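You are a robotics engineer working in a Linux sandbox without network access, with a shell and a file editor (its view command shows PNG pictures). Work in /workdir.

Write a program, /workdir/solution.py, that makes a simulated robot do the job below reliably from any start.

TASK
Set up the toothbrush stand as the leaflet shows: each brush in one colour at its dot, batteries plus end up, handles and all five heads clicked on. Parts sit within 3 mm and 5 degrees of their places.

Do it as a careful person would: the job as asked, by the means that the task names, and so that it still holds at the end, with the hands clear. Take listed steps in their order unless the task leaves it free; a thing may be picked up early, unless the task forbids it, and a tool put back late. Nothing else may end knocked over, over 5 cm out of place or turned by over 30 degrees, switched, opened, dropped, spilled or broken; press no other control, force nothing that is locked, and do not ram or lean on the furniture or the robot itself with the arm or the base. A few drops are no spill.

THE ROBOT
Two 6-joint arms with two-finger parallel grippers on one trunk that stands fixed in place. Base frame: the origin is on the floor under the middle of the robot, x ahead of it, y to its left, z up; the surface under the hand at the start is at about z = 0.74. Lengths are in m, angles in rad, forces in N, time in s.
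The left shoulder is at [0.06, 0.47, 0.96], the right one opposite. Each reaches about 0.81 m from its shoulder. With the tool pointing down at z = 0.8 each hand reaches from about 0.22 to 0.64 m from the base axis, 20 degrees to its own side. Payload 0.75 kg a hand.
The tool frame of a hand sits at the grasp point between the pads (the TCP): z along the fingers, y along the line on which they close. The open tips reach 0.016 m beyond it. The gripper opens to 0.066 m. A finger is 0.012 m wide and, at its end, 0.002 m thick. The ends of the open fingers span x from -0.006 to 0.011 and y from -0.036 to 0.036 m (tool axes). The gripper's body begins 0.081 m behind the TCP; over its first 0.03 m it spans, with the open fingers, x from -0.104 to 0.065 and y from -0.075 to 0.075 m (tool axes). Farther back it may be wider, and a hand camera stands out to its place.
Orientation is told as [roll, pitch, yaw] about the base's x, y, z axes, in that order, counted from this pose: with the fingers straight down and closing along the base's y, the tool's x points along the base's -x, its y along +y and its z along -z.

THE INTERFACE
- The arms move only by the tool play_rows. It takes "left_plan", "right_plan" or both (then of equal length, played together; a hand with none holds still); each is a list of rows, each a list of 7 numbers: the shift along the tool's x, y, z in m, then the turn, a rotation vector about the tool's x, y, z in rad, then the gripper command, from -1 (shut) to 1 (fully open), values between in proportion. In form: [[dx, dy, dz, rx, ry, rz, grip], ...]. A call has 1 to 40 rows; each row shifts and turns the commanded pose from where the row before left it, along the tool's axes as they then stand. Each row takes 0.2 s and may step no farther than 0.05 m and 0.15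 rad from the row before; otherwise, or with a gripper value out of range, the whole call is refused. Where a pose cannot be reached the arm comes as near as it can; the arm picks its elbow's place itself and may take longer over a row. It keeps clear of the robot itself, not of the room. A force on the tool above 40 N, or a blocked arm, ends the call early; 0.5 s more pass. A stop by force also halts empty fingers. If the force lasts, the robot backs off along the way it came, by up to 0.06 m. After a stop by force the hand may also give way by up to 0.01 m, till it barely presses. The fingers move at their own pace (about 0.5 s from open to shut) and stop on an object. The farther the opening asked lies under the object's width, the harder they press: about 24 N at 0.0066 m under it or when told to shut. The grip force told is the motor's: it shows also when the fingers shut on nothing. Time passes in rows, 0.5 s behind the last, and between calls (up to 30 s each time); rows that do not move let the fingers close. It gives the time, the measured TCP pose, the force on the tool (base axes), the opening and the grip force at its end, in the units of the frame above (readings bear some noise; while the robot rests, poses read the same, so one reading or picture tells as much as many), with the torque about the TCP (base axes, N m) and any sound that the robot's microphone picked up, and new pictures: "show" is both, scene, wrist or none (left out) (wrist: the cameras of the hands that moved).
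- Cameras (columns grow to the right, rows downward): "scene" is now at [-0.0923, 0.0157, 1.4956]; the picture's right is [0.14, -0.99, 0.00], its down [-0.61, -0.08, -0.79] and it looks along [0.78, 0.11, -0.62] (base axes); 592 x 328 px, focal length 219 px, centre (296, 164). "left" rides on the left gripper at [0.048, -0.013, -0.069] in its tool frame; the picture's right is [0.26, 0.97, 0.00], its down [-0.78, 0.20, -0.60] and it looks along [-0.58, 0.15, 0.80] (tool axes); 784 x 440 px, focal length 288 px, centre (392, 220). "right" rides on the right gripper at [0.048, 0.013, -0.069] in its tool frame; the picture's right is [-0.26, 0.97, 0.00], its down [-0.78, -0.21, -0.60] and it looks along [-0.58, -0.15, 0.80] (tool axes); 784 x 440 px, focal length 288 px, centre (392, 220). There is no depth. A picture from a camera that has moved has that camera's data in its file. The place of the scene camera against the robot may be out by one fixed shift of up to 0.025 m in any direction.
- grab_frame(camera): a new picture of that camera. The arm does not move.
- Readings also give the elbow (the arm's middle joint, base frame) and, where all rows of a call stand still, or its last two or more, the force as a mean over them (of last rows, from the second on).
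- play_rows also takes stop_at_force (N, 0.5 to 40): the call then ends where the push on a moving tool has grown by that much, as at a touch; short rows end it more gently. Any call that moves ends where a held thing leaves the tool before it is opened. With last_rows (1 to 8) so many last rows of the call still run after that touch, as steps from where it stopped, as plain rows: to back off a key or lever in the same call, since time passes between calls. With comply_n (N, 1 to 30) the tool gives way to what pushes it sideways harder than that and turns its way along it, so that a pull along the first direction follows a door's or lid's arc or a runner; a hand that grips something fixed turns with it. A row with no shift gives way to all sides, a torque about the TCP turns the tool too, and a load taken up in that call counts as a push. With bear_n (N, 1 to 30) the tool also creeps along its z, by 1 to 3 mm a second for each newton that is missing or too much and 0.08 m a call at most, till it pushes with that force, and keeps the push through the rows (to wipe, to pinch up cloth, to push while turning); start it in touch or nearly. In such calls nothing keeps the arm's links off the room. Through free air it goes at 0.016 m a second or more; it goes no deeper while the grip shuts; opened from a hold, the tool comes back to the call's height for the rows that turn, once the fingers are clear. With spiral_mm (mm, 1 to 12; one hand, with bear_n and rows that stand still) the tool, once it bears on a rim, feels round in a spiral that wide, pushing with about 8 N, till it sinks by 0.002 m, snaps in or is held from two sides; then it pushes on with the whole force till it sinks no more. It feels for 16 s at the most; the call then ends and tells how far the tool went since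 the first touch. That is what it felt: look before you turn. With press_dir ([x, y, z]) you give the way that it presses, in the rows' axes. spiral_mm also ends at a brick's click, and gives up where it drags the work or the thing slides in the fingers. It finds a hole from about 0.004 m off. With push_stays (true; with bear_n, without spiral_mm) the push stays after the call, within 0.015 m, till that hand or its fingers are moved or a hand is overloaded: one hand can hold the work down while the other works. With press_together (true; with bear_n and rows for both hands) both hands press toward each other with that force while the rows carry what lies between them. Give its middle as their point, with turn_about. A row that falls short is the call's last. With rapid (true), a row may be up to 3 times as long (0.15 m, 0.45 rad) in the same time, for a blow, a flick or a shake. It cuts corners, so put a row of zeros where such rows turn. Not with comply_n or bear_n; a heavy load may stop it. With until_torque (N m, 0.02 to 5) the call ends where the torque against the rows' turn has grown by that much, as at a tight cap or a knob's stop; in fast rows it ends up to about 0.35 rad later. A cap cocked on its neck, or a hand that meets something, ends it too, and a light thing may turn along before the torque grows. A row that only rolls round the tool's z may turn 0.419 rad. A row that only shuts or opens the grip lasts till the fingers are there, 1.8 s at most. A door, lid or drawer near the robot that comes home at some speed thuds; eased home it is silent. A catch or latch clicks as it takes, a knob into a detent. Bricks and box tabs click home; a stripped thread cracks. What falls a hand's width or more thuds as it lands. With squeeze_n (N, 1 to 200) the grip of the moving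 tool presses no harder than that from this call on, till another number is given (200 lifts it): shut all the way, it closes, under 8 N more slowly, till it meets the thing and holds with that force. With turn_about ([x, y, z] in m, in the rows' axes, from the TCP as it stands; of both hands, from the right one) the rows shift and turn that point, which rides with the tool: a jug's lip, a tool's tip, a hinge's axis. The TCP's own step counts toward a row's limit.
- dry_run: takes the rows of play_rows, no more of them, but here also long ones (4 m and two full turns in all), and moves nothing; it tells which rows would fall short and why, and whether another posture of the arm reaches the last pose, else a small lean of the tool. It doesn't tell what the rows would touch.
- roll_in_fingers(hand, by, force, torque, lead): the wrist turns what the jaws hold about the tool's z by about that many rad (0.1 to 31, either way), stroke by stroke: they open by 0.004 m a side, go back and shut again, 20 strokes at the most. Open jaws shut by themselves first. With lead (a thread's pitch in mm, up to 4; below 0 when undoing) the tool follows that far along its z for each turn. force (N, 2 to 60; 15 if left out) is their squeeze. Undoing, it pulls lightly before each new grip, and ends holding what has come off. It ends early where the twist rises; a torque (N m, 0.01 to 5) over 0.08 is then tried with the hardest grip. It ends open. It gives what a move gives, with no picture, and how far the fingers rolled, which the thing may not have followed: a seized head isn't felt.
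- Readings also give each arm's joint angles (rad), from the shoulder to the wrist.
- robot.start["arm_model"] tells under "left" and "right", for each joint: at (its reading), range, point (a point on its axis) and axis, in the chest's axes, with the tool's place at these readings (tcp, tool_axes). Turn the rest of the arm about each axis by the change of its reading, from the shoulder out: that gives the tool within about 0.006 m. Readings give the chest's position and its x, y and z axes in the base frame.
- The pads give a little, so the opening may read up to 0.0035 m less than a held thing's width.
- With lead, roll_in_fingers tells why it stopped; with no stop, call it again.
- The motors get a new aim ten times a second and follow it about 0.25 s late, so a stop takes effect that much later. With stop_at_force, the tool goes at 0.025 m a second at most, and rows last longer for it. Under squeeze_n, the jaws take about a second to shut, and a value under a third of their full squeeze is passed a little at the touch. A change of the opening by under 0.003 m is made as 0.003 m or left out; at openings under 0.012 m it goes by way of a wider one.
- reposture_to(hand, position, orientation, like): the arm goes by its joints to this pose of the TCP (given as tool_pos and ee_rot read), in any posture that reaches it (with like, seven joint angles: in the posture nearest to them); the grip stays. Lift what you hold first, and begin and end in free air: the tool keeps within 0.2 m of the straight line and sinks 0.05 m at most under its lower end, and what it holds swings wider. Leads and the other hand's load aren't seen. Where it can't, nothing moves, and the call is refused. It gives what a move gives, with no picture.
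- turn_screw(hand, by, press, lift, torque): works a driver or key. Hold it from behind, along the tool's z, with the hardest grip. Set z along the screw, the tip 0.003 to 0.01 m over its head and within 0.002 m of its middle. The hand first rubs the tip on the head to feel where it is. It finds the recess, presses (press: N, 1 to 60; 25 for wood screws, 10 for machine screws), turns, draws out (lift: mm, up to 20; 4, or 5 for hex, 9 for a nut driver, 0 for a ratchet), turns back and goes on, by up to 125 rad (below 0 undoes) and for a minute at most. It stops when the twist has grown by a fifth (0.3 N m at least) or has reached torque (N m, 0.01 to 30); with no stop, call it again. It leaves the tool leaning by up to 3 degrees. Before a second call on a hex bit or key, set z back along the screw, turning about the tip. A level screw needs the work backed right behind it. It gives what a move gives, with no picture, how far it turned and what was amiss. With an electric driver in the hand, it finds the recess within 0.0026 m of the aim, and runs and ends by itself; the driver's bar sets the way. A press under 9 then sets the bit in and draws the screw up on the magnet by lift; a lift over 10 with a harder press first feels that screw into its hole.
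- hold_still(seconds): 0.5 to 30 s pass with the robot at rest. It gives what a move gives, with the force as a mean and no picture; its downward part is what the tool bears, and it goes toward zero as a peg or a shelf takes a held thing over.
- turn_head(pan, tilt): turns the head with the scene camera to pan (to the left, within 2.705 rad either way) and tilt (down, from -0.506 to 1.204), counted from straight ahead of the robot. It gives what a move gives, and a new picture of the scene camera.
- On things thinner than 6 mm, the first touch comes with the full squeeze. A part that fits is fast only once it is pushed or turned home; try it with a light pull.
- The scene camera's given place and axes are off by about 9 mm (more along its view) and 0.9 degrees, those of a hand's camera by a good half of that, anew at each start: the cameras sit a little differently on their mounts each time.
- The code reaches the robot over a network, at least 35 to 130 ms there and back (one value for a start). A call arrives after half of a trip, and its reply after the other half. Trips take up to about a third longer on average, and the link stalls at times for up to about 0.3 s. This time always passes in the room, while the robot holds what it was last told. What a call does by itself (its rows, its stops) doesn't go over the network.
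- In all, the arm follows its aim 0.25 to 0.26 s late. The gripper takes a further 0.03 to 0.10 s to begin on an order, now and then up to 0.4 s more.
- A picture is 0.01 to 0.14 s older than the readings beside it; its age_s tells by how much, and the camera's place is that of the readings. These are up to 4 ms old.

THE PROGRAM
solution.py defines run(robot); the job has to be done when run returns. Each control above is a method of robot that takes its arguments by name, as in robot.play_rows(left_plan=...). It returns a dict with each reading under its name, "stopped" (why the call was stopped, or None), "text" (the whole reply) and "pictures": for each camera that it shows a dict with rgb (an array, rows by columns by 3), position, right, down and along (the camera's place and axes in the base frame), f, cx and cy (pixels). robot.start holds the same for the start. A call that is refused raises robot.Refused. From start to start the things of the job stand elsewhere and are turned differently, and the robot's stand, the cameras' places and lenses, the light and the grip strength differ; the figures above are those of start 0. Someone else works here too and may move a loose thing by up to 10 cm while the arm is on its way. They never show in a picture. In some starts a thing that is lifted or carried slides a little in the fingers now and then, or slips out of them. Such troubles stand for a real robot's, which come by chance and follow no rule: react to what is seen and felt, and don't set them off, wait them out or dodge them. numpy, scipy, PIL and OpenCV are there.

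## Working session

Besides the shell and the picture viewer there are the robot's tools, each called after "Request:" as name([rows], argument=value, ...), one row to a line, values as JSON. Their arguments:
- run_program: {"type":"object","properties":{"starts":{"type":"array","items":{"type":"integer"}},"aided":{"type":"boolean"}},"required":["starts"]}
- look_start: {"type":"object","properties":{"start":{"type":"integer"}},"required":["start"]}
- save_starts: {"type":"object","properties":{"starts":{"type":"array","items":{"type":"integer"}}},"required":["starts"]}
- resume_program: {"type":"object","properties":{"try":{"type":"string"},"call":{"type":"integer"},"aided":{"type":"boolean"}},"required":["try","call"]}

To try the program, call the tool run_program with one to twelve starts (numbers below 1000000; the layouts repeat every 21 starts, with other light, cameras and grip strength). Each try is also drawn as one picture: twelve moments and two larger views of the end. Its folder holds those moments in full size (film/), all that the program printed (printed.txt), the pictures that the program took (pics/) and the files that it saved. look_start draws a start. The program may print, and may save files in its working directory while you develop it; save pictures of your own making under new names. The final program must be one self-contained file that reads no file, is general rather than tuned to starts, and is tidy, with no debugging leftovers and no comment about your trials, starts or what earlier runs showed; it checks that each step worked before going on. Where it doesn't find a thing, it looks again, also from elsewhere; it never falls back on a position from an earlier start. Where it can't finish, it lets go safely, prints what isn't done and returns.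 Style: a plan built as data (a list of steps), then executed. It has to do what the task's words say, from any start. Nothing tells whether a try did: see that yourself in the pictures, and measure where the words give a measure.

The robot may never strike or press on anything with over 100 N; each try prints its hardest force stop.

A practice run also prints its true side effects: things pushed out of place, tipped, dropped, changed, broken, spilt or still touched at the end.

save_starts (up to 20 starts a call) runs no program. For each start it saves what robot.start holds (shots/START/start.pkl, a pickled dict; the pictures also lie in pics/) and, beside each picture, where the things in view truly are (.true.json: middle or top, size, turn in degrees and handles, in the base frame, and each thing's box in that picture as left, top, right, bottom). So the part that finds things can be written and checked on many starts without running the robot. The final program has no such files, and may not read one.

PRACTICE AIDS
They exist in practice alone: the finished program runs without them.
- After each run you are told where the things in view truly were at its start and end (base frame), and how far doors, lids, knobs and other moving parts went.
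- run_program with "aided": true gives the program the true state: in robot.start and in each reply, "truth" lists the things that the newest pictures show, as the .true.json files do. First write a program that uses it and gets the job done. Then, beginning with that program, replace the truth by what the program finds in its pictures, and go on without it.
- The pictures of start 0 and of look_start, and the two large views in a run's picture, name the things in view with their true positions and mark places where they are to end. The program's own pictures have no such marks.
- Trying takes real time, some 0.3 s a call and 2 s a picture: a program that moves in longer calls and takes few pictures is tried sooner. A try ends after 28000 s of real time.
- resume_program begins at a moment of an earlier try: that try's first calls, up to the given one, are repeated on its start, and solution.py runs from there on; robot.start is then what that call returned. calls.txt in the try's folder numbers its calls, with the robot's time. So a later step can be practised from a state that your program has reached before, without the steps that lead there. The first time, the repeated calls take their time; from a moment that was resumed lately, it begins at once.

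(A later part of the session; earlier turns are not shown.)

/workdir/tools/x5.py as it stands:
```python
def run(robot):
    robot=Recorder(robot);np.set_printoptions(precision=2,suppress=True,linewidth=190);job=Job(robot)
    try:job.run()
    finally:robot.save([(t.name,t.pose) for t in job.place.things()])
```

```bash
cd /workdir; wc -l src/*.py tools/x5.py tools/x_log.py tools/dbg.py; cat src/10_geometry.py src/20_shapes.py
```

```text
   105 src/10_geometry.py
   174 src/20_shapes.py
   110 src/30_arm.py
   299 src/40_vision.py
   283 src/50_hand.py
   109 src/60_world.py
   357 src/65_eyes.py
   112 src/70_grasps.py
    46 src/75_plan.py
   147 src/78_slide.py
   304 src/80_work.py
     4 tools/x5.py
    26 tools/x_log.py
   122 tools/dbg.py
  2198 total
"""Sets up the toothbrush stand as its leaflet shows.

The hand cameras find every thing by fitting its known shape to the pictures.
Views of the stand calibrate both arms.  The stand is slid to where both arms
reach all of it, and the parts are then put on in the order of the leaflet,
each one steered by camera, pushed home and checked.

Lengths are in metres and angles in radians, except in the shape tables (mm).
A pose is a 4 x 4 matrix.
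"""
import copy
import itertools
from dataclasses import dataclass, field, replace

import cv2
import numpy as np
from scipy.spatial.transform import Rotation

# ---------------------------------------------------------------- geometry

MM = 0.001
DEG = np.pi / 180
TABLE = 0.74
X, Y, Z = np.eye(3)


class Trouble(Exception):
    """A step did not work out."""


def turn(vector):
    """Rotation matrix of a rotation vector."""
    return cv2.Rodrigues(np.asarray(vector, float))[0]


def turn_vector(matrix):
    return Rotation.from_matrix(matrix).as_rotvec()


def frame(position=(0, 0, 0), rotation=np.eye(3)):
    pose = np.eye(4)
    pose[:3, :3], pose[:3, 3] = rotation, position
    return pose


def level(x, y, z, yaw=0.0):
    """An upright pose."""
    return frame((x, y, z), turn(Z * yaw))


def yaw_of(pose):
    return np.arctan2(pose[1, 0], pose[0, 0])


def wrap(angle, period=2 * np.pi):
    return (angle + period / 2) % period - period / 2


def invert(pose):
    return frame(-pose[:3, 3] @ pose[:3, :3], pose[:3, :3].T)


def carry(pose, points):
    """Points of a frame, told in its parent frame."""
    return points @ pose[:3, :3].T + pose[:3, 3]


def localise(pose, points):
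    """Points of the parent frame, told in the frame."""
    return (points - pose[:3, 3]) @ pose[:3, :3]


def shifted(pose, shift):
    moved = pose.copy()
    moved[..., :3, 3] += shift
    return moved


def nudged(pose, step):
    """The pose shifted by step[:3] and turned about its origin by step[3:]."""
    return frame(pose[:3, 3] + step[:3], turn(step[3:]) @ pose[:3, :3])


def step_between(start, end):
    """The step that nudges one pose into another."""
    return np.r_[end[:3, 3] - start[:3, 3],
                 turn_vector(end[:3, :3] @ start[:3, :3].T)]


def length(vectors):
    return np.linalg.norm(vectors, axis=-1)


def unit(vectors):
    return vectors / (length(vectors)[..., None] + 1e-12)


def angle_between(a, b):
    return np.arccos(np.clip(unit(a) @ unit(b), -1, 1))


def ramp(value, low, high):
    """0 at low, 1 at high, straight in between."""
    return np.clip((value - low) / (high - low), 0, 1)


# ------------------------------------------------------------------ shapes

class Loft:
    """A solid given by rounded-rectangle sections along its z axis.

    A section is (z, radius, colour) or (z, (half x, half y, corner), colour),
    in mm; the colour is that of the surface from there to the next section.
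    """

    def __init__(self, sections, place=np.eye(4), centres=((0, 0),)):
        self.place = place
        self.centres = np.pad(np.resize(centres, (len(sections), 2)) * MM,
                              ((1, 1), (0, 0)), "edge")
        self.flat = sections[0][0] == sections[-1][0]
        sections = [(sections[0][0], 0, sections[0][2]), *sections,
                    (sections[-1][0], 0, None)]
        self.z = np.array([s[0] for s in sections]) * MM
        self.size = np.array([np.ones(3) * s[1] for s in sections]) * MM
        self.colours = [s[2] for s in sections[:-1]]
        straight = self.size[:, :2] - self.size[:, 2:]
        angles, corners = [], []
        signs = np.array([(1, -1), (1, 1), (-1, 1), (-1, -1), (1, -1)])
        for side in range(4):
            count = int(straight[:, 1 - side % 2].max() / (2 * MM))
            for share in (np.arange(count) + 0.5) / max(count, 1):
                angles.append(side * np.pi / 2)
                corners.append(signs[side] + share * (signs[side + 1] - signs[side]))
            for share in np.linspace(0, 1, 13)[:None if straight.any() else -1]:
                angles.append((side + share) * np.pi / 2)
                corners.append(signs[side + 1])
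        out = np.c_[np.cos(angles), np.sin(angles)]
        rings = self.centres[:, None] + straight[:, None] * corners + self.size[:, None, 2:] * out
        self.rings = np.dstack([rings, self.z[:, None] + 0 * rings[..., 0]])
        self.along = np.c_[-out[:, 1], out[:, 0], 0 * out[:, 0]]
        self.rise = np.diff(self.rings, axis=0)
        self.normals = unit(np.cross(self.along, self.rise))

    def distance(self, points):
        """Distance to the solid (below zero inside), from points of its owner."""
        points = localise(self.place, points)
        z = self.z[1:-1] + 1e-7 * np.arange(len(self.z) - 2)
        half_x, half_y, corner, x, y = (np.interp(points[..., 2], z, column)
                                        for column in np.c_[self.size, self.centres][1:-1].T)
        dx = np.abs(points[..., 0] - x) - half_x + corner
        dy = np.abs(points[..., 1] - y) - half_y + corner
        side = (np.hypot(np.maximum(dx, 0), np.maximum(dy, 0))
                + np.minimum(np.maximum(dx, dy), 0) - corner)
        end = np.maximum(z[0] - points[..., 2], points[..., 2] - z[-1])
        return (np.hypot(np.maximum(side, 0), np.maximum(end, 0))
                + np.minimum(np.maximum(side, end), 0))

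    def outline(self, eye, spacing):
        """Edges seen from the eye, as (colour, points, tangents, inward)."""
        eye = localise(self.place, eye)
        facing = (self.normals * (eye - self.rings[:-1])).sum(-1)
        front = facing > 0
        edges = []
        for k, colour in enumerate(self.colours):
            if self.z[k + 1] - self.z[k] > 2 * MM:
                for i in np.flatnonzero(front[k] != np.roll(front[k], 1)):
                    share = facing[k, i] / (facing[k, i] - facing[k, i - 1])
                    foot, rise, normal = (a[k, i] + share * (a[k, i - 1] - a[k, i])
                                          for a in (self.rings, self.rise, self.normals))
                    count = max(1, int(length(rise) / spacing))
                    points = foot + (np.arange(count)[:, None] + 0.5) / count * rise
                    edges.append((colour, points, rise + 0 * points, -normal + 0 * points))
            if k:
                ring = self.rings[k]
                run = np.cumsum(length(ring - np.roll(ring, 1, axis=0))) // spacing
                picked = run != np.roll(run, 1)
                below, above = self.colours[k - 1], colour
                convex = (self.rise[k] * self.normals[k - 1]).sum(-1) < -1e-6
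                seam = front[k - 1] & front[k] & (below != above)
                lower = front[k - 1] & ~front[k] & convex
                upper = ~front[k - 1] & front[k] & (convex | self.flat)
                if above in PLAIN:
                    lower = lower | seam
                else:
                    upper = upper | seam
                edges.append((below, *(a[lower & picked] for a in
                                       (ring, self.along, -self.rise[k - 1]))))
                edges.append((above, *(a[upper & picked] for a in
                                       (ring, self.along, self.rise[k]))))
        rotation = self.place[:3, :3].T
        return [(colour, carry(self.place, points), along @ rotation, inward @ rotation)
                for colour, points, along, inward in edges if colour and len(points)]


class Shape:
    """The lofts of one thing; flat ones are marks on its surface."""

    def __init__(self, *lofts):
        self.lofts = lofts
        self.solids = [loft for loft in lofts if not loft.flat]
        self.skin = np.vstack([carry(loft.place, loft.rings[1:-1].reshape(-1, 3))
                               for loft in self.solids])
        self.low, self.high = self.skin.min(0), self.skin.max(0)
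        self.middle = (self.low + self.high) / 2
        self.radius = length(self.skin - self.middle).max()
        self.height = self.high[2]

    def distance(self, points):
        return np.min([loft.distance(points) for loft in self.solids], axis=0)


def mark(size, colour, x, y, z, rotation=np.eye(3)):
    return Loft([(0, size, colour)], frame(np.array([x, y, z]) * MM, rotation))


PLAIN = ("white", "steel", "black", "shade")
FRONT = turn(X * np.pi / 2)
COLOURS = ("blue", "pink", "green")
STAND_TOP = 27
SOCKET_X = {"tube": -157.5, "blue": -100, "pink": -45, "green": 10, "hood": 71.5, "cup": 146}
PEG_Y = 15

STAND = Shape(
    Loft([(0, (190, 42.5, 14), "side"), (STAND_TOP, (190, 42.5, 14), "white")]),
    *[mark(5.25, colour, SOCKET_X[colour], -29, STAND_TOP) for colour in COLOURS])
HANDLE_BOARD = Shape(Loft([(0, (85, 88, 8), "wood"), (18, (85, 88, 8), "wood")]))
PEG_BOARD = Shape(Loft([(0, (100, 50, 1), "wood"), (12, (100, 50, 1), "wood")]))
LEAFLET = Shape(Loft([(0, (215, 5, 1), "white"), (280, (215, 25, 1), "white")],
                     centres=[(0, 3), (0, 100)]))
BATTERY = Shape(Loft([(0, 7.15, "black"), (36, 7.15, "red"), (49, 7.15, "steel")]))
HEAD = Shape(
    Loft([(0, 7.25, "white"), (10, 7.25, "white"), (55, 3.5, "white"), (60, 3.5, "white")]),
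    Loft([(-2.5, 6.5, "white"), (3, 6.5, "white"), (3, 5.7, "white"), (10.5, 5.7, "shade")],
         frame(Z * 65.5 * MM, FRONT)))
HOOD = Shape(Loft([(0, (20, 33, 7), "clear"), (85, (20, 33, 7), "clear")]))
TUBE = Shape(Loft([(0, 14, "white"), (21, 14, "red"), (122, (21, 1, 1), "red")]))
CUP = Shape(Loft([(0, 25, "yellow"), (82, 28.75, "yellow")]))


def case_shape(colour):
    return Shape(Loft([(0, 13, colour), (36, 13, colour), (36, 10.25, colour),
                       (44, 10.25, colour)]))


def handle_shape(colour):
    return Shape(Loft([(0, 13.2, colour), (28, 13.2, "white"), (45, 13.2, "white"),
                       (82, 11.3, "white"), (82, 5.8, "white"), (89, 5.8, "white"),
                       (89, 3, "steel"), (108, 3, "steel")]),
                 mark((5.5, 7.5, 5.5), colour, 0, -13.6, 48, FRONT))


def ring_shape(colour):
    return Shape(Loft([(0, 10.8, colour), (8, 10.8, colour)]))


@dataclass(eq=False)
class Thing:
    name: str
    kind: str
    shape: Shape
    colour: str
    pose: np.ndarray = None
    seated: bool = False

    def at(self, pose):
        """The same thing in another pose."""
        return replace(self, pose=pose)

    @property
    def upright(self):
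        return self.pose[2, 2] > np.cos(12 * DEG)

    @property
    def middle(self):
        return carry(self.pose, self.shape.middle)

    def distance(self, points):
        return self.shape.distance(localise(self.pose, points))
```

```bash
cd /workdir; cat src/30_arm.py src/40_vision.py
```

```text
# -------------------------------------------------------------- kinematics

UPPER_ARM = np.array([0.05955, 0, 0.3])
FOREARM = 0.3
HAND_LENGTH = 0.1998
POINTING_DOWN = np.diag([-1.0, 1.0, -1.0])
JOINT_LOW = np.array([-2.0, -1.7, 0.45, -2.2, 0.2, -2.95])
JOINT_HIGH = np.array([2.0, 1.18, 2.9, 2.2, 2.1, 2.95])


def tool_pose(position, azimuth, tilt):
    """The tool with level jaws, leaning by tilt so that it points out along azimuth."""
    return frame(position, turn(Z * azimuth) @ turn(Y * -tilt) @ POINTING_DOWN)


class Arm:
    """Joints: waist, shoulder, elbow, forearm roll, wrist pitch, wrist roll."""

    def __init__(self, side):
        self.sign = 1 if side == "left" else -1
        self.shoulder = np.array([0.06, 0.47 * self.sign, 0.96])
        self.sense = np.array([-1, 1, 1, -1, 1, -1]) if side == "left" else np.ones(6)

    def chain(self, joints):
        """The tool's pose, and a point and the axis of each joint."""
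        rotation, point, points, axes = np.eye(3), self.shoulder, [], []
        links = (0 * Z, UPPER_ARM, FOREARM * Z, 0 * Z, 0 * Z, HAND_LENGTH * Z)
        for angle, axis, link in zip(joints, (Z, Y, Y, Z, Y, Z), links):
            points.append(point)
            axes.append(rotation @ axis)
            rotation = rotation @ turn(axis * angle)
            point = point + rotation @ link
        return frame(point, rotation), np.array(points), np.array(axes)

    def tool(self, joints):
        return self.chain(joints)[0]

    def jacobian(self, joints):
        tool, points, axes = self.chain(joints)
        return np.vstack([np.cross(axes, tool[:3, 3] - points).T, axes.T])

    def joints(self, tools):
        """Elbow-up joint angles for one tool pose or many."""
        wrist = tools[..., :3, 3] - HAND_LENGTH * tools[..., :3, 2] - self.shoulder
        upper, lean = length(UPPER_ARM), np.arctan2(UPPER_ARM[0], UPPER_ARM[2])
        bend = np.arccos(np.clip((length(wrist) ** 2 - upper ** 2 - FOREARM ** 2)
                                 / (2 * upper * FOREARM), -1, 1))
        waist = np.arctan2(wrist[..., 1], wrist[..., 0])
        shoulder = (np.arctan2(length(wrist[..., :2]), wrist[..., 2]) - lean
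                    - np.arctan2(FOREARM * np.sin(bend), upper + FOREARM * np.cos(bend)))
        elbow = bend + lean
        forearm = Rotation.from_euler("ZY", np.stack([waist, shoulder + elbow], -1))
        rest = np.swapaxes(forearm.as_matrix(), -1, -2) @ tools[..., :3, :3]
        return np.stack([waist, shoulder, elbow,
                         np.arctan2(rest[..., 1, 2], rest[..., 0, 2]),
                         np.arccos(np.clip(rest[..., 2, 2], -1, 1)),
                         np.arctan2(rest[..., 2, 1], -rest[..., 2, 0])], -1)

    def leeway(self, tools):
        """How far the joints for these poses are from their useful limits."""
        joints = self.joints(tools)
        return np.minimum(joints - JOINT_LOW, JOINT_HIGH - joints).min(-1)


# Finger sections in the tool frame, mm: z, lowest and highest x, and how far
# its inner and outer face lie beyond half the opening.
FINGER = np.array([(15.7, -1.3, 8.8, 0, 1.8), (8, -4, 10.3, 0.7, 5.2), (0, -6.8, 11.9, 1.5, 8.7),
                   (-9, -10, 13.7, 2.3, 12.6), (-18, -13.1, 15.5, 3.2, 16.5),
                   (-32, -20, 19, 4.5, 22), (-44, -25, 26, 5, 25), (-56, -30, 32, 3, 27),
                   (-72, -22, 22, 0, 27)]) * MM
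# Balls that fill the gripper's body, mm: xs, ys, zs, radius.
BODY = [((-16, 0, 16), np.linspace(-64, 64, 11), (-91,), 13),
        ((36, 52), (-16, 0, 16), (-84,), 14),
        ((-24, 0), (-16, 16), (-120,), 20),
        ((-50, -75), (-12, 12), (-128,), 16),
        ((-100,), (-12, 12), (-118,), 18),
        ((0,), (0,), (-155, -185, -210), 32)]
FULL_OPEN = 0.066


def finger_points(opening, side):
    """Corners of one finger's sections in the tool frame."""
    return np.array([(x, side * (opening / 2 + y), z) for z, *spans in FINGER
                     for x in spans[:2] for y in spans[2:]])


def fingertips(opening):
    """The straight-edged ends of both fingers as a shape in the tool frame."""
    ends, lofts = FINGER[[4, 0]] / MM, []
    for side in (-1, 1):
        lofts.append(Loft(
            [(z, ((high - low) / 2, (outer - inner) / 2, 0.1), "finger")
             for z, low, high, inner, outer in ends],
            centres=[((low + high) / 2, side * (opening / MM + inner + outer) / 2)
                     for z, low, high, inner, outer in ends]))
        lofts[-1].colours[0] = None
    return Shape(*lofts)


def gripper_balls(opening):
    """Rows of (x, y, z, radius) that stand for the gripper."""
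    balls = [(x, side * (opening / 2 + y), z, 0) for z, low, high, inner, outer in FINGER
             for x in np.linspace(low, high, 2 + int((high - low) / 0.014))
             for y in np.linspace(inner, outer, 2 + int((outer - inner) / 0.014))
             for side in (-1, 1)]
    balls += [np.array([*centre, radius]) * MM for *spans, radius in BODY
              for centre in itertools.product(*spans)]
    return np.array(balls)


# ------------------------------------------------------------------ vision

# Colour: hue from, hue to (degrees), then ramps for saturation up, saturation
# down, brightness up and brightness down; brightness is 1 for the lit stand.
ANY = (-2, -1)
NEVER = (9, 8)
PALETTE = {
    "red": (-3, 17, (0.19, 0.27), NEVER, (0.08, 0.14), NEVER),
    "pink": (-62, -3, (0.06, 0.10), NEVER, (0.08, 0.14), NEVER),
    "green": (92, 165, (0.08, 0.13), NEVER, (0.06, 0.12), NEVER),
    "blue": (195, 232, (0.13, 0.19), NEVER, (0.06, 0.12), NEVER),
    "yellow": (34, 58, (0.22, 0.28), NEVER, (0.08, 0.14), NEVER),
    "wood": (28, 52, (0.07, 0.11), (0.29, 0.24), (0.30, 0.45), NEVER),
    "table": (8, 29, (0.03, 0.06), (0.3, 0.25), (0.05, 0.1), (0.95, 0.8)),
    "clear": (175, 245, (0.01, 0.035), (0.22, 0.17), (0.15, 0.25), NEVER),
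    "white": (-360, 360, ANY, (0.11, 0.06), (0.25, 0.45), NEVER),
    "side": (-360, 360, ANY, (0.11, 0.06), (0.25, 0.45), NEVER),
    "steel": (-360, 360, ANY, (0.13, 0.07), (0.08, 0.2), NEVER),
    "black": (-360, 360, ANY, (0.14, 0.08), ANY, (0.36, 0.22)),
    "finger": (-360, 360, ANY, NEVER, ANY, (0.5, 0.25)),
    "shade": (-360, 360, ANY, NEVER, ANY, NEVER),
}


def likeness(rgb, colour, lenient=False):
    """How much, from 0 to 1, white-balanced pixels look like a colour.

    A lenient rating allows for glare, shade and light thrown back by other things.
    """
    low, high, *ramps = PALETTE[colour]
    if lenient:
        ramps = np.array(ramps) * [[0.5], [1.4], [0.5], [1.5]]
    red, green, blue = np.moveaxis(rgb, -1, 0)
    total = red + green + blue + 0.08
    warm, yellow = (red - (green + blue) / 2) / total, 0.866 * (green - blue) / total
    hue = (np.degrees(np.arctan2(yellow, warm)) + 80) % 360 - 80
    saturation, brightness = np.hypot(warm, yellow), rgb.max(-1)
    score = ramp(np.minimum(hue - low, high - hue), -3, 3)
    for value, ends in zip((saturation, saturation, brightness, brightness), ramps):
        score = score * ramp(value, *ends)
    return score.astype(np.float32)


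class View:
    """A picture with the pose of its camera."""

    def __init__(self, picture, pose, white):
        self.picture, self.raw = picture, picture["rgb"]
        self.rgb = (self.raw / white).astype(np.float32)
        self.focal = picture["f"]
        self.centre = np.array([picture["cx"], picture["cy"]]) - 0.5
        self.pose = pose
        self.free = np.zeros(self.raw.shape[:2], np.uint8)
        self.free[2:-2, 2:-2] = 1
        self.maps = {}

    @property
    def eye(self):
        return self.pose[:3, 3]

    def pixels(self, points):
        local = localise(self.pose, points)
        return local[..., :2] / np.maximum(local[..., 2:], 0.002) * self.focal + self.centre

    def on_plane(self, pixels, z):
        """Where the rays through these pixels come down to a height."""
        flat = (np.asarray(pixels) - self.centre) / self.focal
        rays = np.concatenate([flat, 1 + 0 * flat[..., :1]], -1) @ self.pose[:3, :3].T
        return self.eye + rays * (z - self.eye[2]) / np.minimum(rays[..., 2:], -1e-3)

    def map(self, colour):
        if colour not in self.maps:
            self.maps[colour] = likeness(cv2.GaussianBlur(self.rgb, (0, 0), 0.7), colour)
        return self.maps[colour]

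    def shows(self, points):
        return sample(self.free, self.pixels(points)) > 0

    def hull(self, points, canvas=None):
        """Paints the convex outline of some points."""
        canvas = np.zeros_like(self.free) if canvas is None else canvas
        corners = np.clip(self.pixels(points), -2e4, 2e4) * 8
        return cv2.fillConvexPoly(canvas, cv2.convexHull(corners.astype(np.int32)), 1, shift=3)

    def hide_fingers(self, tool, opening):
        fingers = np.zeros_like(self.free)
        for side in (-1, 1):
            corners = carry(tool, finger_points(opening, side))
            for first in range(0, len(corners) - 4, 4):
                self.hull(corners[first:first + 8], fingers)
        dark = cv2.morphologyEx((self.map("black") > 0.5).astype(np.uint8),
                                cv2.MORPH_OPEN, disc(2))
        fingers = cv2.erode(fingers, disc(9)) | (cv2.dilate(fingers, disc(16)) & dark)
        self.free &= 1 - cv2.dilate(fingers, disc(3))


def disc(radius):
    return cv2.getStructuringElement(cv2.MORPH_ELLIPSE, (2 * radius + 1,) * 2)


def sample(image, pixels):
    """The image's values at any pixel positions; zero outside it."""
    count = pixels.size // 2
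    grid = np.zeros((count // 256 + 1, 256, 2), np.float32)
    grid.reshape(-1, 2)[:count] = np.clip(pixels, -9, 9999).reshape(-1, 2)
    values = cv2.remap(image, grid, None, cv2.INTER_LINEAR).reshape(-1, *image.shape[2:])
    return values[:count].reshape(pixels.shape[:-1] + image.shape[2:])


def hidden(points, eye, things):
    """Which points lie behind or inside one of the things."""
    blocked = np.zeros(len(points), bool)
    rays, reach = unit(eye - points), length(eye - points)
    for thing in things:
        along = ((thing.middle - points) * rays).sum(1)
        miss = length(points + rays * along[:, None] - thing.middle)
        live = np.flatnonzero((miss < thing.shape.radius) & ~blocked)
        run = np.maximum(along[live] - thing.shape.radius, 1.2 * MM)
        end = np.minimum(along + thing.shape.radius, reach)
        while len(live):
            gap = thing.distance(points[live] + rays[live] * run[:, None])
            blocked[live[(gap < -0.3 * MM) & (run < end[live])]] = True
            run = run + np.clip(0.7 * gap, 1.5 * MM, 20 * MM)
            going = ~blocked[live] & (run < end[live])
            live, run = live[going], run[going]
    return blocked


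class Outline:
    """The visible edge points of a thing in a view, kept in the thing's frame."""

    def __init__(self, view, thing, others=(), spacing=4):
        self.view = view
        eye = localise(thing.pose, view.eye)
        spacing = spacing * length(view.eye - thing.middle) / view.focal
        edges = [edge for loft in thing.shape.lofts for edge in loft.outline(eye, spacing)]
        colours = np.concatenate([[edge[0]] * len(edge[1]) for edge in edges] or [[]])
        points, along, inward = (np.vstack([edge[i] for edge in edges] or [np.zeros((0, 3))])
                                 for i in (1, 2, 3))
        world = carry(thing.pose, points)
        seen = view.shows(world)
        seen[seen] = ~hidden(world[seen], view.eye, [thing, *others])
        self.share = seen.sum() / max(len(seen), 1)
        self.colours, self.points = colours[seen], points[seen]
        self.along, self.inward = unit(along[seen]), unit(inward[seen])

    def search(self, pose, reach):
        """Looks across each edge, reach pixels either way, for the true edge."""
        view = self.view
        pixels = view.pixels(carry(pose, self.points))
        along, inward = (view.pixels(carry(pose, self.points + 0.1 * MM * way)) - pixels
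                         for way in (self.along, self.inward))
        along = unit(along)
        out = np.c_[-along[:, 1], along[:, 0]]
        self.out = out = out * -np.sign((out * inward).sum(1))[:, None]
        stride = 0.5 if reach < 8 else 1.0
        offsets = stride * np.arange(-int(reach / stride) - 6, int(reach / stride) + 7)
        line = pixels[:, None] + offsets[:, None] * out[:, None]
        rgb = sum(sample(view.rgb, line + k * along[:, None]) for k in (-1, 0, 1)) / 3
        like = np.zeros(rgb.shape[:2])
        for colour in set(self.colours):
            rows = self.colours == colour
            like[rows] = 0.4 * likeness(rgb[rows], colour) + 0.6 * likeness(rgb[rows], colour, True)

        def moved(values, by):
            return values[:, 6 + by:values.shape[1] - 6 + by]

        inside, outside = (sum(moved(like, way * k) for k in (3, 4, 5)) / 3 for way in (-1, 1))
        change = length(moved(rgb, 1) - moved(rgb, -1)) / (length(moved(rgb, 0)) + 0.2)
        free = sample(view.free, line)
        score = (np.sqrt(change) * inside * (1 - 0.6 * outside)
                 * moved(free, -2) * moved(free, 2))
        near = np.exp(-0.5 * (offsets[6:-6] / reach) ** 2)
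        best, rows = np.argmax(score * near, axis=1), np.arange(len(pixels))
        window = rgb[rows[:, None], best[:, None] + 6 + np.arange(-4, 5)]
        contrast = unit(window[:, -1] + window[:, -2] - window[:, 0] - window[:, 1])
        slope = np.maximum((np.diff(window, axis=1) * contrast[:, None]).sum(-1), 0) ** 2
        middle = slope @ np.arange(-3.5, 4) / (slope.sum(1) + 1e-12)
        self.found = pixels + (offsets[best + 6] + stride * middle)[:, None] * out
        self.weight = ramp(score[rows, best], 0.06, 0.25)

    def misfit(self, pose):
        """Pixels from the model's edges to the found ones, and their slope by a nudge."""
        world = carry(pose, self.points)
        local = localise(self.view.pose, world)
        depth = np.maximum(local[:, 2:], 0.002)
        slope = np.c_[self.out, -(self.out * local[:, :2] / depth).sum(1)]
        slope = slope * self.view.focal / depth @ self.view.pose[:3, :3].T
        return (((self.found - self.view.pixels(world)) * self.out).sum(1),
                np.c_[slope, np.cross(world - pose[:3, 3], slope)])


@dataclass
class Fit:
    pose: np.ndarray
    information: np.ndarray
    match: float
    count: int
    share: float
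    outlines: list = field(repr=False)
    agreed: np.ndarray = field(repr=False)

    def agreeing(self, colours):
        """The share of the edges of these colours that the pictures bear out."""
        chosen = np.concatenate([np.isin(outline.colours, colours) for outline in self.outlines])
        return self.agreed[chosen].sum() / max(chosen.sum(), 8)

    def merit(self, thing):
        return np.sqrt(self.match * self.agreeing([thing.colour]))


def doubt(shift, tilt, pose=np.eye(4)):
    """Information matrix for spreads (mm, degrees) along a pose's axes."""
    axes = np.kron(np.eye(2), pose[:3, :3])
    spread = np.r_[np.ones(3) * shift * MM, np.ones(3) * tilt * DEG]
    return axes @ np.diag(spread ** -2.0) @ axes.T


def fit(thing, views, prior, reach, others=(), guess=None):
    """Fits a thing's edges to the views, within a prior about its pose."""
    trial = thing.at(thing.pose if guess is None else guess)
    others = [other for other in others if other.shape is not thing.shape
              or length(other.middle - thing.middle) > 8 * MM]
    reaches = [reach * 0.6 ** k for k in range(9) if reach * 0.6 ** k > 3] + [3, 2.5]
    for number, reach in enumerate(reaches):
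        if number in (0, 2, len(reaches) - 1):
            outlines = [Outline(view, trial, others) for view in views]
        for outline in outlines:
            outline.search(trial.pose, reach)
        weight = np.concatenate([outline.weight for outline in outlines])
        scale = max(0.6, reach / 4)
        for _ in range(3):
            errors, slopes = (np.concatenate(parts) for parts in
                              zip(*(outline.misfit(trial.pose) for outline in outlines)))
            trust = weight / (1 + (errors / scale) ** 2) / (1.5 * scale) ** 2
            information = slopes.T @ (slopes * trust[:, None])
            pull = slopes.T @ (trust * errors) + prior @ step_between(trial.pose, thing.pose)
            trial.pose = nudged(trial.pose, np.linalg.solve(information + prior, pull))
    agreed = weight * (np.abs(errors) < 1.3)
    return Fit(trial.pose, information, agreed.sum() / max(len(agreed), 1), len(agreed),
               max(outline.share for outline in outlines), outlines, agreed)


def evidence(views, colour, points):
    """From -1 (something else) over 0 (unseen) to 1 (that colour) for each point."""
    total, seen = 0, 0
    for view in views:
        pixels = view.pixels(points)
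        weight = sample(view.free, pixels) * (0.35 / length(points - view.eye)) ** 2
        total, seen = total + weight * (2 * sample(view.map(colour), pixels) - 1), seen + weight
    return ((total - 0.05) / (seen + 0.1)).astype(np.float32)


class Ground:
    """A map of the table seen from above."""

    def __init__(self, xs, ys, cell):
        self.cell = cell
        self.xy = np.stack(np.meshgrid(np.arange(*xs, cell), np.arange(*ys, cell),
                                       indexing="ij"), -1)

    def at(self, z):
        return np.dstack([self.xy, z + 0 * self.xy[..., 0]])

    def evidence(self, views, colour, z):
        return evidence(views, colour, self.at(z))

    def best_place(self, layers, yaws, span):
        """The (score, x, y, yaw) at which patterns best match their evidence.

        A layer is an evidence map and a function giving weights at local points.
        """
        half = int(span / self.cell)
        steps = np.arange(-half, half + 1) * self.cell
        grid = np.stack(np.meshgrid(steps, steps, [0], indexing="ij"), -1)[:, :, 0]
        best = (-np.inf,)
        for yaw in yaws:
            local, score = grid @ turn(Z * yaw), 0
            for signs, pattern in layers:
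                weights = pattern(local).astype(np.float32)
                score = score + cv2.filter2D(signs, -1, weights / np.abs(weights).sum(),
                                             borderType=cv2.BORDER_CONSTANT) / len(layers)
            cell = np.unravel_index(score.argmax(), score.shape)
            best = max(best, (score[cell], *self.xy[cell], yaw))
        return best


def slab_pattern(shape, rim=0.02):
    """Weights for a slab's top: for its colour within, against it all round."""
    def pattern(points):
        gap = shape.distance(points + Z * shape.height)
        return 1.0 * (gap <= 0) - (gap > 4 * MM) * (gap < rim)
    return pattern


def spot_pattern(x, y, radius):
    return lambda points: 1.0 * (length(points - [x, y, 0]) < radius)
```

```bash
cd /workdir; cat src/50_hand.py src/60_world.py
```

```text
# ------------------------------------------------------------------- hands

CAMERA_MOUNT = {
    "left": frame((0.0478, -0.0128, -0.0697), turn((-0.5436, -0.4187, 1.2645))),
    "right": frame((0.0478, 0.0128, -0.0697), turn((-0.4485, -0.5825, 1.7595)))}
STIFFNESS = np.array([130.0, 210.0, 210.0, 100.0, 150.0, 50.0])
# How far a command lies from its joint when that moves down or up, in rad.
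SLACK = np.array([[-3, -31, -17, -3, -8, -3], [3, -5, 1, 3, 4, 3]]) * 1e-3
FAST, GENTLE, SLOW = 0.04, 0.015, 0.003
READ_JOINTS = [0, 1, 3, 4, 5, 6]
WHITE = 195.0


class Hand:
    """One arm, steered joint by joint so that friction and sag are made up for."""

    def __init__(self, robot, side):
        self.robot, self.side, self.arm = robot, side, Arm(side)
        self.reply = robot.start
        self.offsets = np.zeros(6)
        self.mount = CAMERA_MOUNT[side]
        self.white = np.ones(3) * WHITE
        self.slack = SLACK.copy()
        self.way = np.zeros(6)
        self.command = self.aim = self.reading
        self.jaw = FULL_OPEN
        self.parked, self.sounds = False, ""
        self.load = self.grip = self.hold = self.open_view = None

    @property
    def reading(self):
        """The motors' angles, refined by the more finely told position of the tool."""
        angles = np.array(self.reply[self.side + "_joint angles"])[READ_JOINTS] * self.arm.sense
        rest = self.reply[self.side + "_tool_pos"] - self.arm.tool(angles)[:3, 3]
        return angles + np.linalg.lstsq(self.arm.jacobian(angles)[:3], rest, rcond=0.05)[0]

    @property
    def joints(self):
        return self.reading + self.offsets

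    @property
    def tool(self):
        """Where the tool is."""
        return self.arm.tool(self.joints)

    @property
    def goal(self):
        """Where the tool was last sent."""
        return self.arm.tool(self.aim + self.offsets)

    @property
    def opening(self):
        return self.reply[self.side + "_opening"]

    def lag(self):
        """What a command needs beyond its aim, given the way each joint last went."""
        return self.slack.mean(0) + self.way * (self.slack[1] - self.slack[0]) / 2

    def play(self, commands, **options):
        """Sends joint commands as rows; tells whether they ran to their end."""
        grip = float(np.clip(2 * self.jaw / FULL_OPEN - 1, -1, 1))
        rows, joints = [], self.command
        before = self.arm.tool(joints)
        for command in commands:
            pieces = int(np.abs(command - joints).sum() / 0.05) + 1
            ends = np.linspace(joints, command, pieces + 1)[1:]
            for number, end in enumerate(ends, 1):
                step = invert(before) @ self.arm.tool(end)
                ahead = invert(before) @ self.arm.tool(ends[min(number, pieces - 1)])
                if (number == pieces or length(ahead[:3, 3]) > 0.048
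                        or length(turn_vector(ahead[:3, :3])) > 0.145):
                    rows.append([*step[:3, 3].tolist(), *turn_vector(step[:3, :3]).tolist(), grip])
                    before = before @ step
            joints = command
        self.command = joints
        for first in range(0, len(rows), 40):
            self.reply = self.robot.play_rows(**{self.side + "_plan": rows[first:first + 40]},
                                              **options)
            self.sounds += str(self.reply.get("heard", ""))
            if self.reply["stopped"]:
                self.command, self.way = self.reading, np.zeros(6)
                self.aim = self.command
                return False
        return True

    def commands(self, path, pace):
        """Joint commands that take the arm through true joint angles at a pace a row."""
        path = np.vstack([self.aim, np.array(path) - self.offsets])
        tools = [self.arm.tool(joints) for joints in path]
        steps = np.array([step_between(a, b) for a, b in zip(tools, tools[1:])])
        run = np.cumsum(np.r_[0, np.maximum(length(steps[:, :3]), 0.33 * length(steps[:, 3:]))
                              + 1e-9])
        marks = np.linspace(0, run[-1], int(run[-1] / pace) + 2)[1:]
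        commands, anchor = [], self.aim
        for self.aim in np.array([np.interp(marks, run, column) for column in path.T]).T:
            moved = self.aim - anchor
            turned = (np.abs(moved) > 0.0015) | (moved * self.way > 0)
            self.way = np.where(turned, np.sign(moved), self.way)
            anchor = np.where(turned, self.aim, anchor)
            commands.append(self.aim + self.lag())
        self.parked = False
        return commands

    def line(self, start, end, stride=0.01):
        """Joint angles along a straight move of the tool."""
        step = step_between(start, end)
        shares = np.linspace(0, 1, int(length(step * [1, 1, 1, 0.2, 0.2, 0.2]) / stride) + 2)
        joints = self.arm.joints(np.array([nudged(start, share * step) for share in shares[1:]]))
        return np.clip(joints, JOINT_LOW - 0.08, JOINT_HIGH + 0.05)

    def slide(self, tool, pace=GENTLE):
        commands = self.commands(self.line(self.goal, tool), pace)
        return self.play(commands + commands[-1:])

    def learn(self, gain):
        """Mends the slack of each joint's present way by how far it missed its aim."""
        change = gain * np.clip(self.aim - self.reading, -0.012, 0.012)
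        self.slack += change * (0.75 + 0.25 * np.outer((-1, 1), self.way))

    def settle(self, tool, way=-Z, tolerance=0.8 * MM, tries=3):
        """Comes to a pose along a way, every joint ending on a known side of its slack."""
        goal = self.arm.joints(tool)
        rate = np.linalg.solve(self.arm.jacobian(goal), np.r_[way, 0, 0, 0])
        sign = np.where(np.abs(rate) < 0.15, 1, np.sign(rate))
        back = goal - sign * np.maximum(np.abs(rate) * 0.01, 0.008)
        for number in range(tries):
            commands = self.commands([back], GENTLE)
            commands += commands[-1:] + self.commands([goal], SLOW)
            if not self.play(commands + commands[-1:]):
                raise Trouble(f"the {self.side} hand was stopped: {self.reply['stopped']}")
            self.learn(0.5 if number else 0.8)
            miss = self.tool[:3, 3] - tool[:3, 3]
            if length(np.cross(miss, way)) < tolerance and abs(miss @ way) < 2.5 * MM:
                break

    def push(self, force, rows=5):
        """Builds up a force on whatever holds the tool where it is."""
        self.aim = self.reading
        extra = self.arm.jacobian(self.joints)[:3].T @ force / STIFFNESS
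        self.way = np.where(np.abs(extra) > 0.002, np.sign(extra), 0)
        ramp_up = np.linspace(self.command, self.aim + self.lag() + extra, rows + 1)[1:]
        return self.play([*ramp_up, ramp_up[-1]])

    def relax(self):
        """Stops pushing, without moving."""
        self.aim, self.way = self.reading, np.zeros(6)
        self.play(np.linspace(self.command, self.aim + self.lag(), 4)[1:])

    def set_jaw(self, opening, squeeze=200):
        self.jaw = min(opening, FULL_OPEN)
        self.play([self.command] * (3 if opening else 6), squeeze_n=squeeze)

    def reposture(self, tool):
        """Goes to a pose in free air, and makes the command known again."""
        self.aim, self.way = self.arm.joints(tool), np.zeros(6)
        self.command = self.aim
        like = np.insert(self.aim * self.arm.sense, 2, 0)
        angles = Rotation.from_matrix(tool[:3, :3] @ POINTING_DOWN).as_euler("xyz")
        self.reply = self.robot.reposture_to(hand=self.side, position=tool[:3, 3].tolist(),
                                             orientation=angles.tolist(), like=like.tolist())

    def look(self):
        picture = self.robot.grab_frame(camera=self.side)["pictures"][self.side]
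        return self.view(picture, self.reading, self.opening)

    def view(self, picture, reading, opening):
        view = View(picture, self.camera(reading), self.white)
        view.hand, view.reading, view.opening = self, reading, opening
        view.tool = self.arm.tool(reading + self.offsets)
        view.hide_fingers(view.tool, opening)
        if opening > 0.9 * FULL_OPEN:
            self.open_view = view
        return view

    def camera(self, reading):
        return self.arm.tool(reading + self.offsets) @ self.mount


# ------------------------------------------------------------- calibration

def loosened(information, noise):
    """An information matrix with a further covariance of noise on top."""
    return np.linalg.solve(np.eye(len(noise)) + information @ noise, information)


class Calibration:
    """Finds joint offsets and camera mounts from sightings of the resting stand."""

    SPREAD = np.r_[[0.04] * 6, [4 * MM] * 3, [0.5 * DEG] * 3]
    READING_NOISE = 0.001

    def __init__(self, hands):
        self.hands = hands
        self.errors = np.zeros((len(hands), 12))
        self.places, self.sightings, self.mounts = [], [], []

    def new_place(self, pose):
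        self.places.append(np.r_[pose[:2, 3], yaw_of(pose)])

    @property
    def place(self):
        x, y, yaw = self.places[-1]
        return level(x, y, TABLE, yaw)

    @staticmethod
    def slopes(hand, joints, point):
        """How a pose seen at a point is nudged by each of a hand's twelve errors."""
        tool, pivots, axes = hand.arm.chain(joints)
        pivots = np.vstack([pivots, [(tool @ hand.mount)[:3, 3]] * 3])
        axes = np.vstack([axes, tool[:3, :3].T])
        turns = np.vstack([np.cross(axes, point - pivots).T, axes.T])
        return np.c_[turns[:, :6], np.vstack([tool[:3, :3], np.zeros((3, 3))]), turns[:, 6:]]

    def note(self, view, found):
        slopes = self.slopes(view.hand, view.reading + view.hand.offsets, found.pose[:3, 3])
        noise = (slopes[:, :6] @ slopes[:, :6].T * self.READING_NOISE ** 2
                 + np.linalg.inv(doubt(0.2, 0.04)))
        self.sightings.append((view.hand, view.reading, len(self.places) - 1,
                               invert(view.pose) @ found.pose, loosened(found.information, noise)))

    def note_fingers(self, hand, views):
        """Takes in where a camera sits, from the fingers in the mean of its pictures."""
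        mean = dict(views[0].picture, rgb=np.mean([view.raw for view in views], axis=0))
        fingers = Thing("fingers", "fingers", fingertips(views[0].opening), "finger", np.eye(4))
        found = fit(fingers, [View(mean, hand.mount, hand.white)], doubt(5, 0.7), 30)
        if found.match > 0.55:
            lever = np.eye(6)
            lever[:3, 3:] = np.cross(np.eye(3), hand.mount[:3, 3])
            weight = loosened(found.information, np.linalg.inv(doubt(0.2, 0.3)))
            errors = step_between(CAMERA_MOUNT[hand.side], invert(found.pose) @ hand.mount)
            self.mounts.append((self.hands.index(hand), errors, lever.T @ weight @ lever))

    def add(self, view, found):
        self.note(view, found)
        self.solve()

    def solve(self):
        for _ in range(4):
            self.improve()

    def improve(self):
        size = self.errors.size
        normal = np.diag(np.r_[np.tile(self.SPREAD ** -2.0, len(self.hands)),
                               np.ones(3 * len(self.places))])
        pull = -normal @ np.r_[self.errors.ravel(), np.zeros(3 * len(self.places))]
        for number, errors, weight in self.mounts:
            span = slice(12 * number + 6, 12 * number + 12)
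            normal[span, span] += weight
            pull[span] += weight @ (errors - self.errors[number, 6:])
        self.misses = []
        for hand, reading, place, seen, weight in self.sightings:
            x, y, yaw = self.places[place]
            pose = hand.camera(reading) @ seen
            miss = step_between(pose, level(x, y, TABLE, yaw))
            slopes = np.zeros((6, len(pull)))
            first = 12 * self.hands.index(hand)
            slopes[:, first:first + 12] = self.slopes(hand, reading + hand.offsets, pose[:3, 3])
            slopes[[0, 1, 5], size + 3 * place + np.arange(3)] = -1
            self.misses.append(miss @ weight @ miss)
            weight = weight / (1 + self.misses[-1] / 20)
            normal += slopes.T @ weight @ slopes
            pull += slopes.T @ weight @ miss
        change = np.linalg.solve(normal, pull)
        self.errors += change[:size].reshape(self.errors.shape)
        self.places = list(self.places + change[size:].reshape(-1, 3))
        for hand, errors in zip(self.hands, self.errors):
            hand.offsets = errors[:6].copy()
            hand.mount = nudged(CAMERA_MOUNT[hand.side], errors[6:])

    def telling(self, hand, tools, point, count):
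        """Those of the tool poses whose views together tell most about the errors."""
        slopes = [np.c_[self.slopes(hand, hand.arm.joints(tool), point), np.eye(6)[:, [0, 1, 5]]]
                  for tool in tools]
        gains = np.array([slope.T @ doubt(1.5, 0.3) @ slope for slope in slopes])
        known, chosen = np.diag(np.r_[self.SPREAD ** -2.0, 1, 1, 1]), []
        for _ in range(min(count, len(tools))):
            worth = np.linalg.slogdet(known + gains)[1]
            worth[chosen] = -np.inf
            chosen.append(int(worth.argmax()))
            known = known + gains[chosen[-1]]
        return tools[chosen]


# ------------------------------------------------------------ the workplace

def kit():
    parts = []
    for colour in COLOURS:
        parts += [Thing(f"{colour} case", "case", case_shape(colour), colour),
                  Thing(f"{colour} handle", "handle", handle_shape(colour), colour),
                  Thing(f"{colour} ring", "ring", ring_shape(colour), colour)]
    parts += [Thing("tube", "tube", TUBE, "red"), Thing("cup", "cup", CUP, "yellow"),
              Thing("hood", "hood", HOOD, "clear")]
    parts += [Thing("battery", "battery", BATTERY, "red") for _ in range(3)]
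    return parts + [Thing("head", "head", HEAD, "white") for _ in range(5)]


class Workplace:
    """What stands where, and how the hands get about in it."""

    def __init__(self, robot):
        self.robot = robot
        self.hands = [Hand(robot, "left"), Hand(robot, "right")]
        self.stand = Thing("stand", "stand", STAND, "white")
        self.leaflet = Thing("leaflet", "leaflet", LEAFLET, "white")
        self.handle_board = Thing("handle board", "board", HANDLE_BOARD, "wood")
        self.peg_board = Thing("peg board", "board", PEG_BOARD, "wood")
        self.fixtures = [self.stand, self.leaflet, self.handle_board, self.peg_board]
        self.parts = kit()

    def things(self, *without):
        """Everything whose place is known and that no hand holds."""
        without = [*without, *(hand.load for hand in self.hands)]
        return [thing for thing in self.fixtures + self.parts
                if thing.pose is not None and thing not in without]

    @staticmethod
    def clearance(tools, balls, things, table=True):
        """For each tool pose, the least gap (up to 3 cm) from balls in its frame."""
        centres = balls[:, :3] @ np.swapaxes(tools[:, :3, :3], 1, 2) + tools[:, None, :3, 3]
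        gaps = centres[..., 2] - (TABLE if table else 0)
        for thing in things:
            beyond = np.abs(localise(thing.pose, centres) - thing.shape.middle)
            near = np.all(beyond < thing.shape.high - thing.shape.middle + balls[:, 3:] + 0.03, -1)
            if near.any():
                gaps[near] = np.minimum(gaps[near], thing.distance(centres[near]))
        return np.minimum((gaps - balls[:, 3]).min(1), 0.03)

    @staticmethod
    def bulk(hand):
        """Balls for a hand's gripper and for what it holds."""
        balls = gripper_balls(hand.opening)
        if hand.load:
            skin = carry(hand.hold, hand.load.shape.skin[::5])
            balls = np.vstack([balls, np.c_[skin, np.zeros(len(skin))]])
        return balls

    def route(self, hand, tool):
        """Joint paths up, across and down to a pose, no higher than is needed."""
        ends, balls, things = np.array([hand.goal, tool]), self.bulk(hand), self.things()
        tight = self.clearance(ends, balls, things) - MM
        lowest = [(carry(end, balls[:, :3])[:, 2] - balls[:, 3]).min() for end in ends]
        short = length(ends[0, :3, 3] - ends[1, :3, 3]) < 0.03
        for height in np.arange(TABLE + (0 if short else 0.06), TABLE + 0.34, 0.02):
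            up, down = (hand.line(end, shifted(end, Z * max(0, height - low)))
                        for end, low in zip(ends, lowest))
            across = np.linspace(up[-1], down[-1], int(np.abs(down[-1] - up[-1]).max() / 0.04) + 2)
            tools = np.array([hand.arm.tool(joints) for joints in across])
            away = length(tools[:, None, :3, 3] - ends[:, :3, 3])
            if np.all(self.clearance(tools, balls, things)
                      > np.minimum((tight + 0.3 * away).min(1), 0.022)):
                break
        return up, across, [*down[::-1], hand.arm.joints(tool)]

    def move(self, hand, tool):
        paths = zip(self.route(hand, tool), (GENTLE, FAST, GENTLE))
        if not hand.play([command for path, pace in paths for command in hand.commands(path, pace)]):
            raise Trouble(f"the {hand.side} hand was stopped: {hand.reply['stopped']}")

    def travel(self, hand, tool):
        """Moves a hand through free air, with the other one out of the way."""
        for other in self.hands:
            if other is not hand:
                self.park(other)
        self.move(hand, tool)

    def park(self, hand, directly=False):
        if not hand.parked:
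            rest = tool_pose((0.33, 0.55 * hand.arm.sign, 1.04), 0.3 * hand.arm.sign, 0)
            if not directly:
                self.move(hand, rest)
            hand.reposture(rest)
            hand.parked = True

    def viewpoints(self, hand, point, distances, floor=TABLE + 0.16, swings=range(-90, 91, 15)):
        """Free tool poses from which the camera sees a point below the fingertips."""
        bearing = np.arctan2(*(point - hand.arm.shoulder)[1::-1])
        sight = turn(Y * -15 * DEG) @ Z
        tools = np.array([tool_pose(point, bearing + swing * DEG, tilt * DEG)
                          @ frame(-hand.mount[:3, 3] - distance * sight)
                          for distance in distances for swing in swings
                          for tilt in (-12, 0, 12, 24, 36)])
        tools = tools[(hand.arm.leeway(tools) > 0.05) & (tools[:, 2, 3] > floor)]
        return tools[self.clearance(tools, gripper_balls(FULL_OPEN), self.things()) > 0.029]

    def look_from(self, hand, tool):
        self.travel(hand, tool)
        hand.jaw = hand.jaw if hand.load else FULL_OPEN
        hand.play([hand.command] * 2)
        return hand.look()
```

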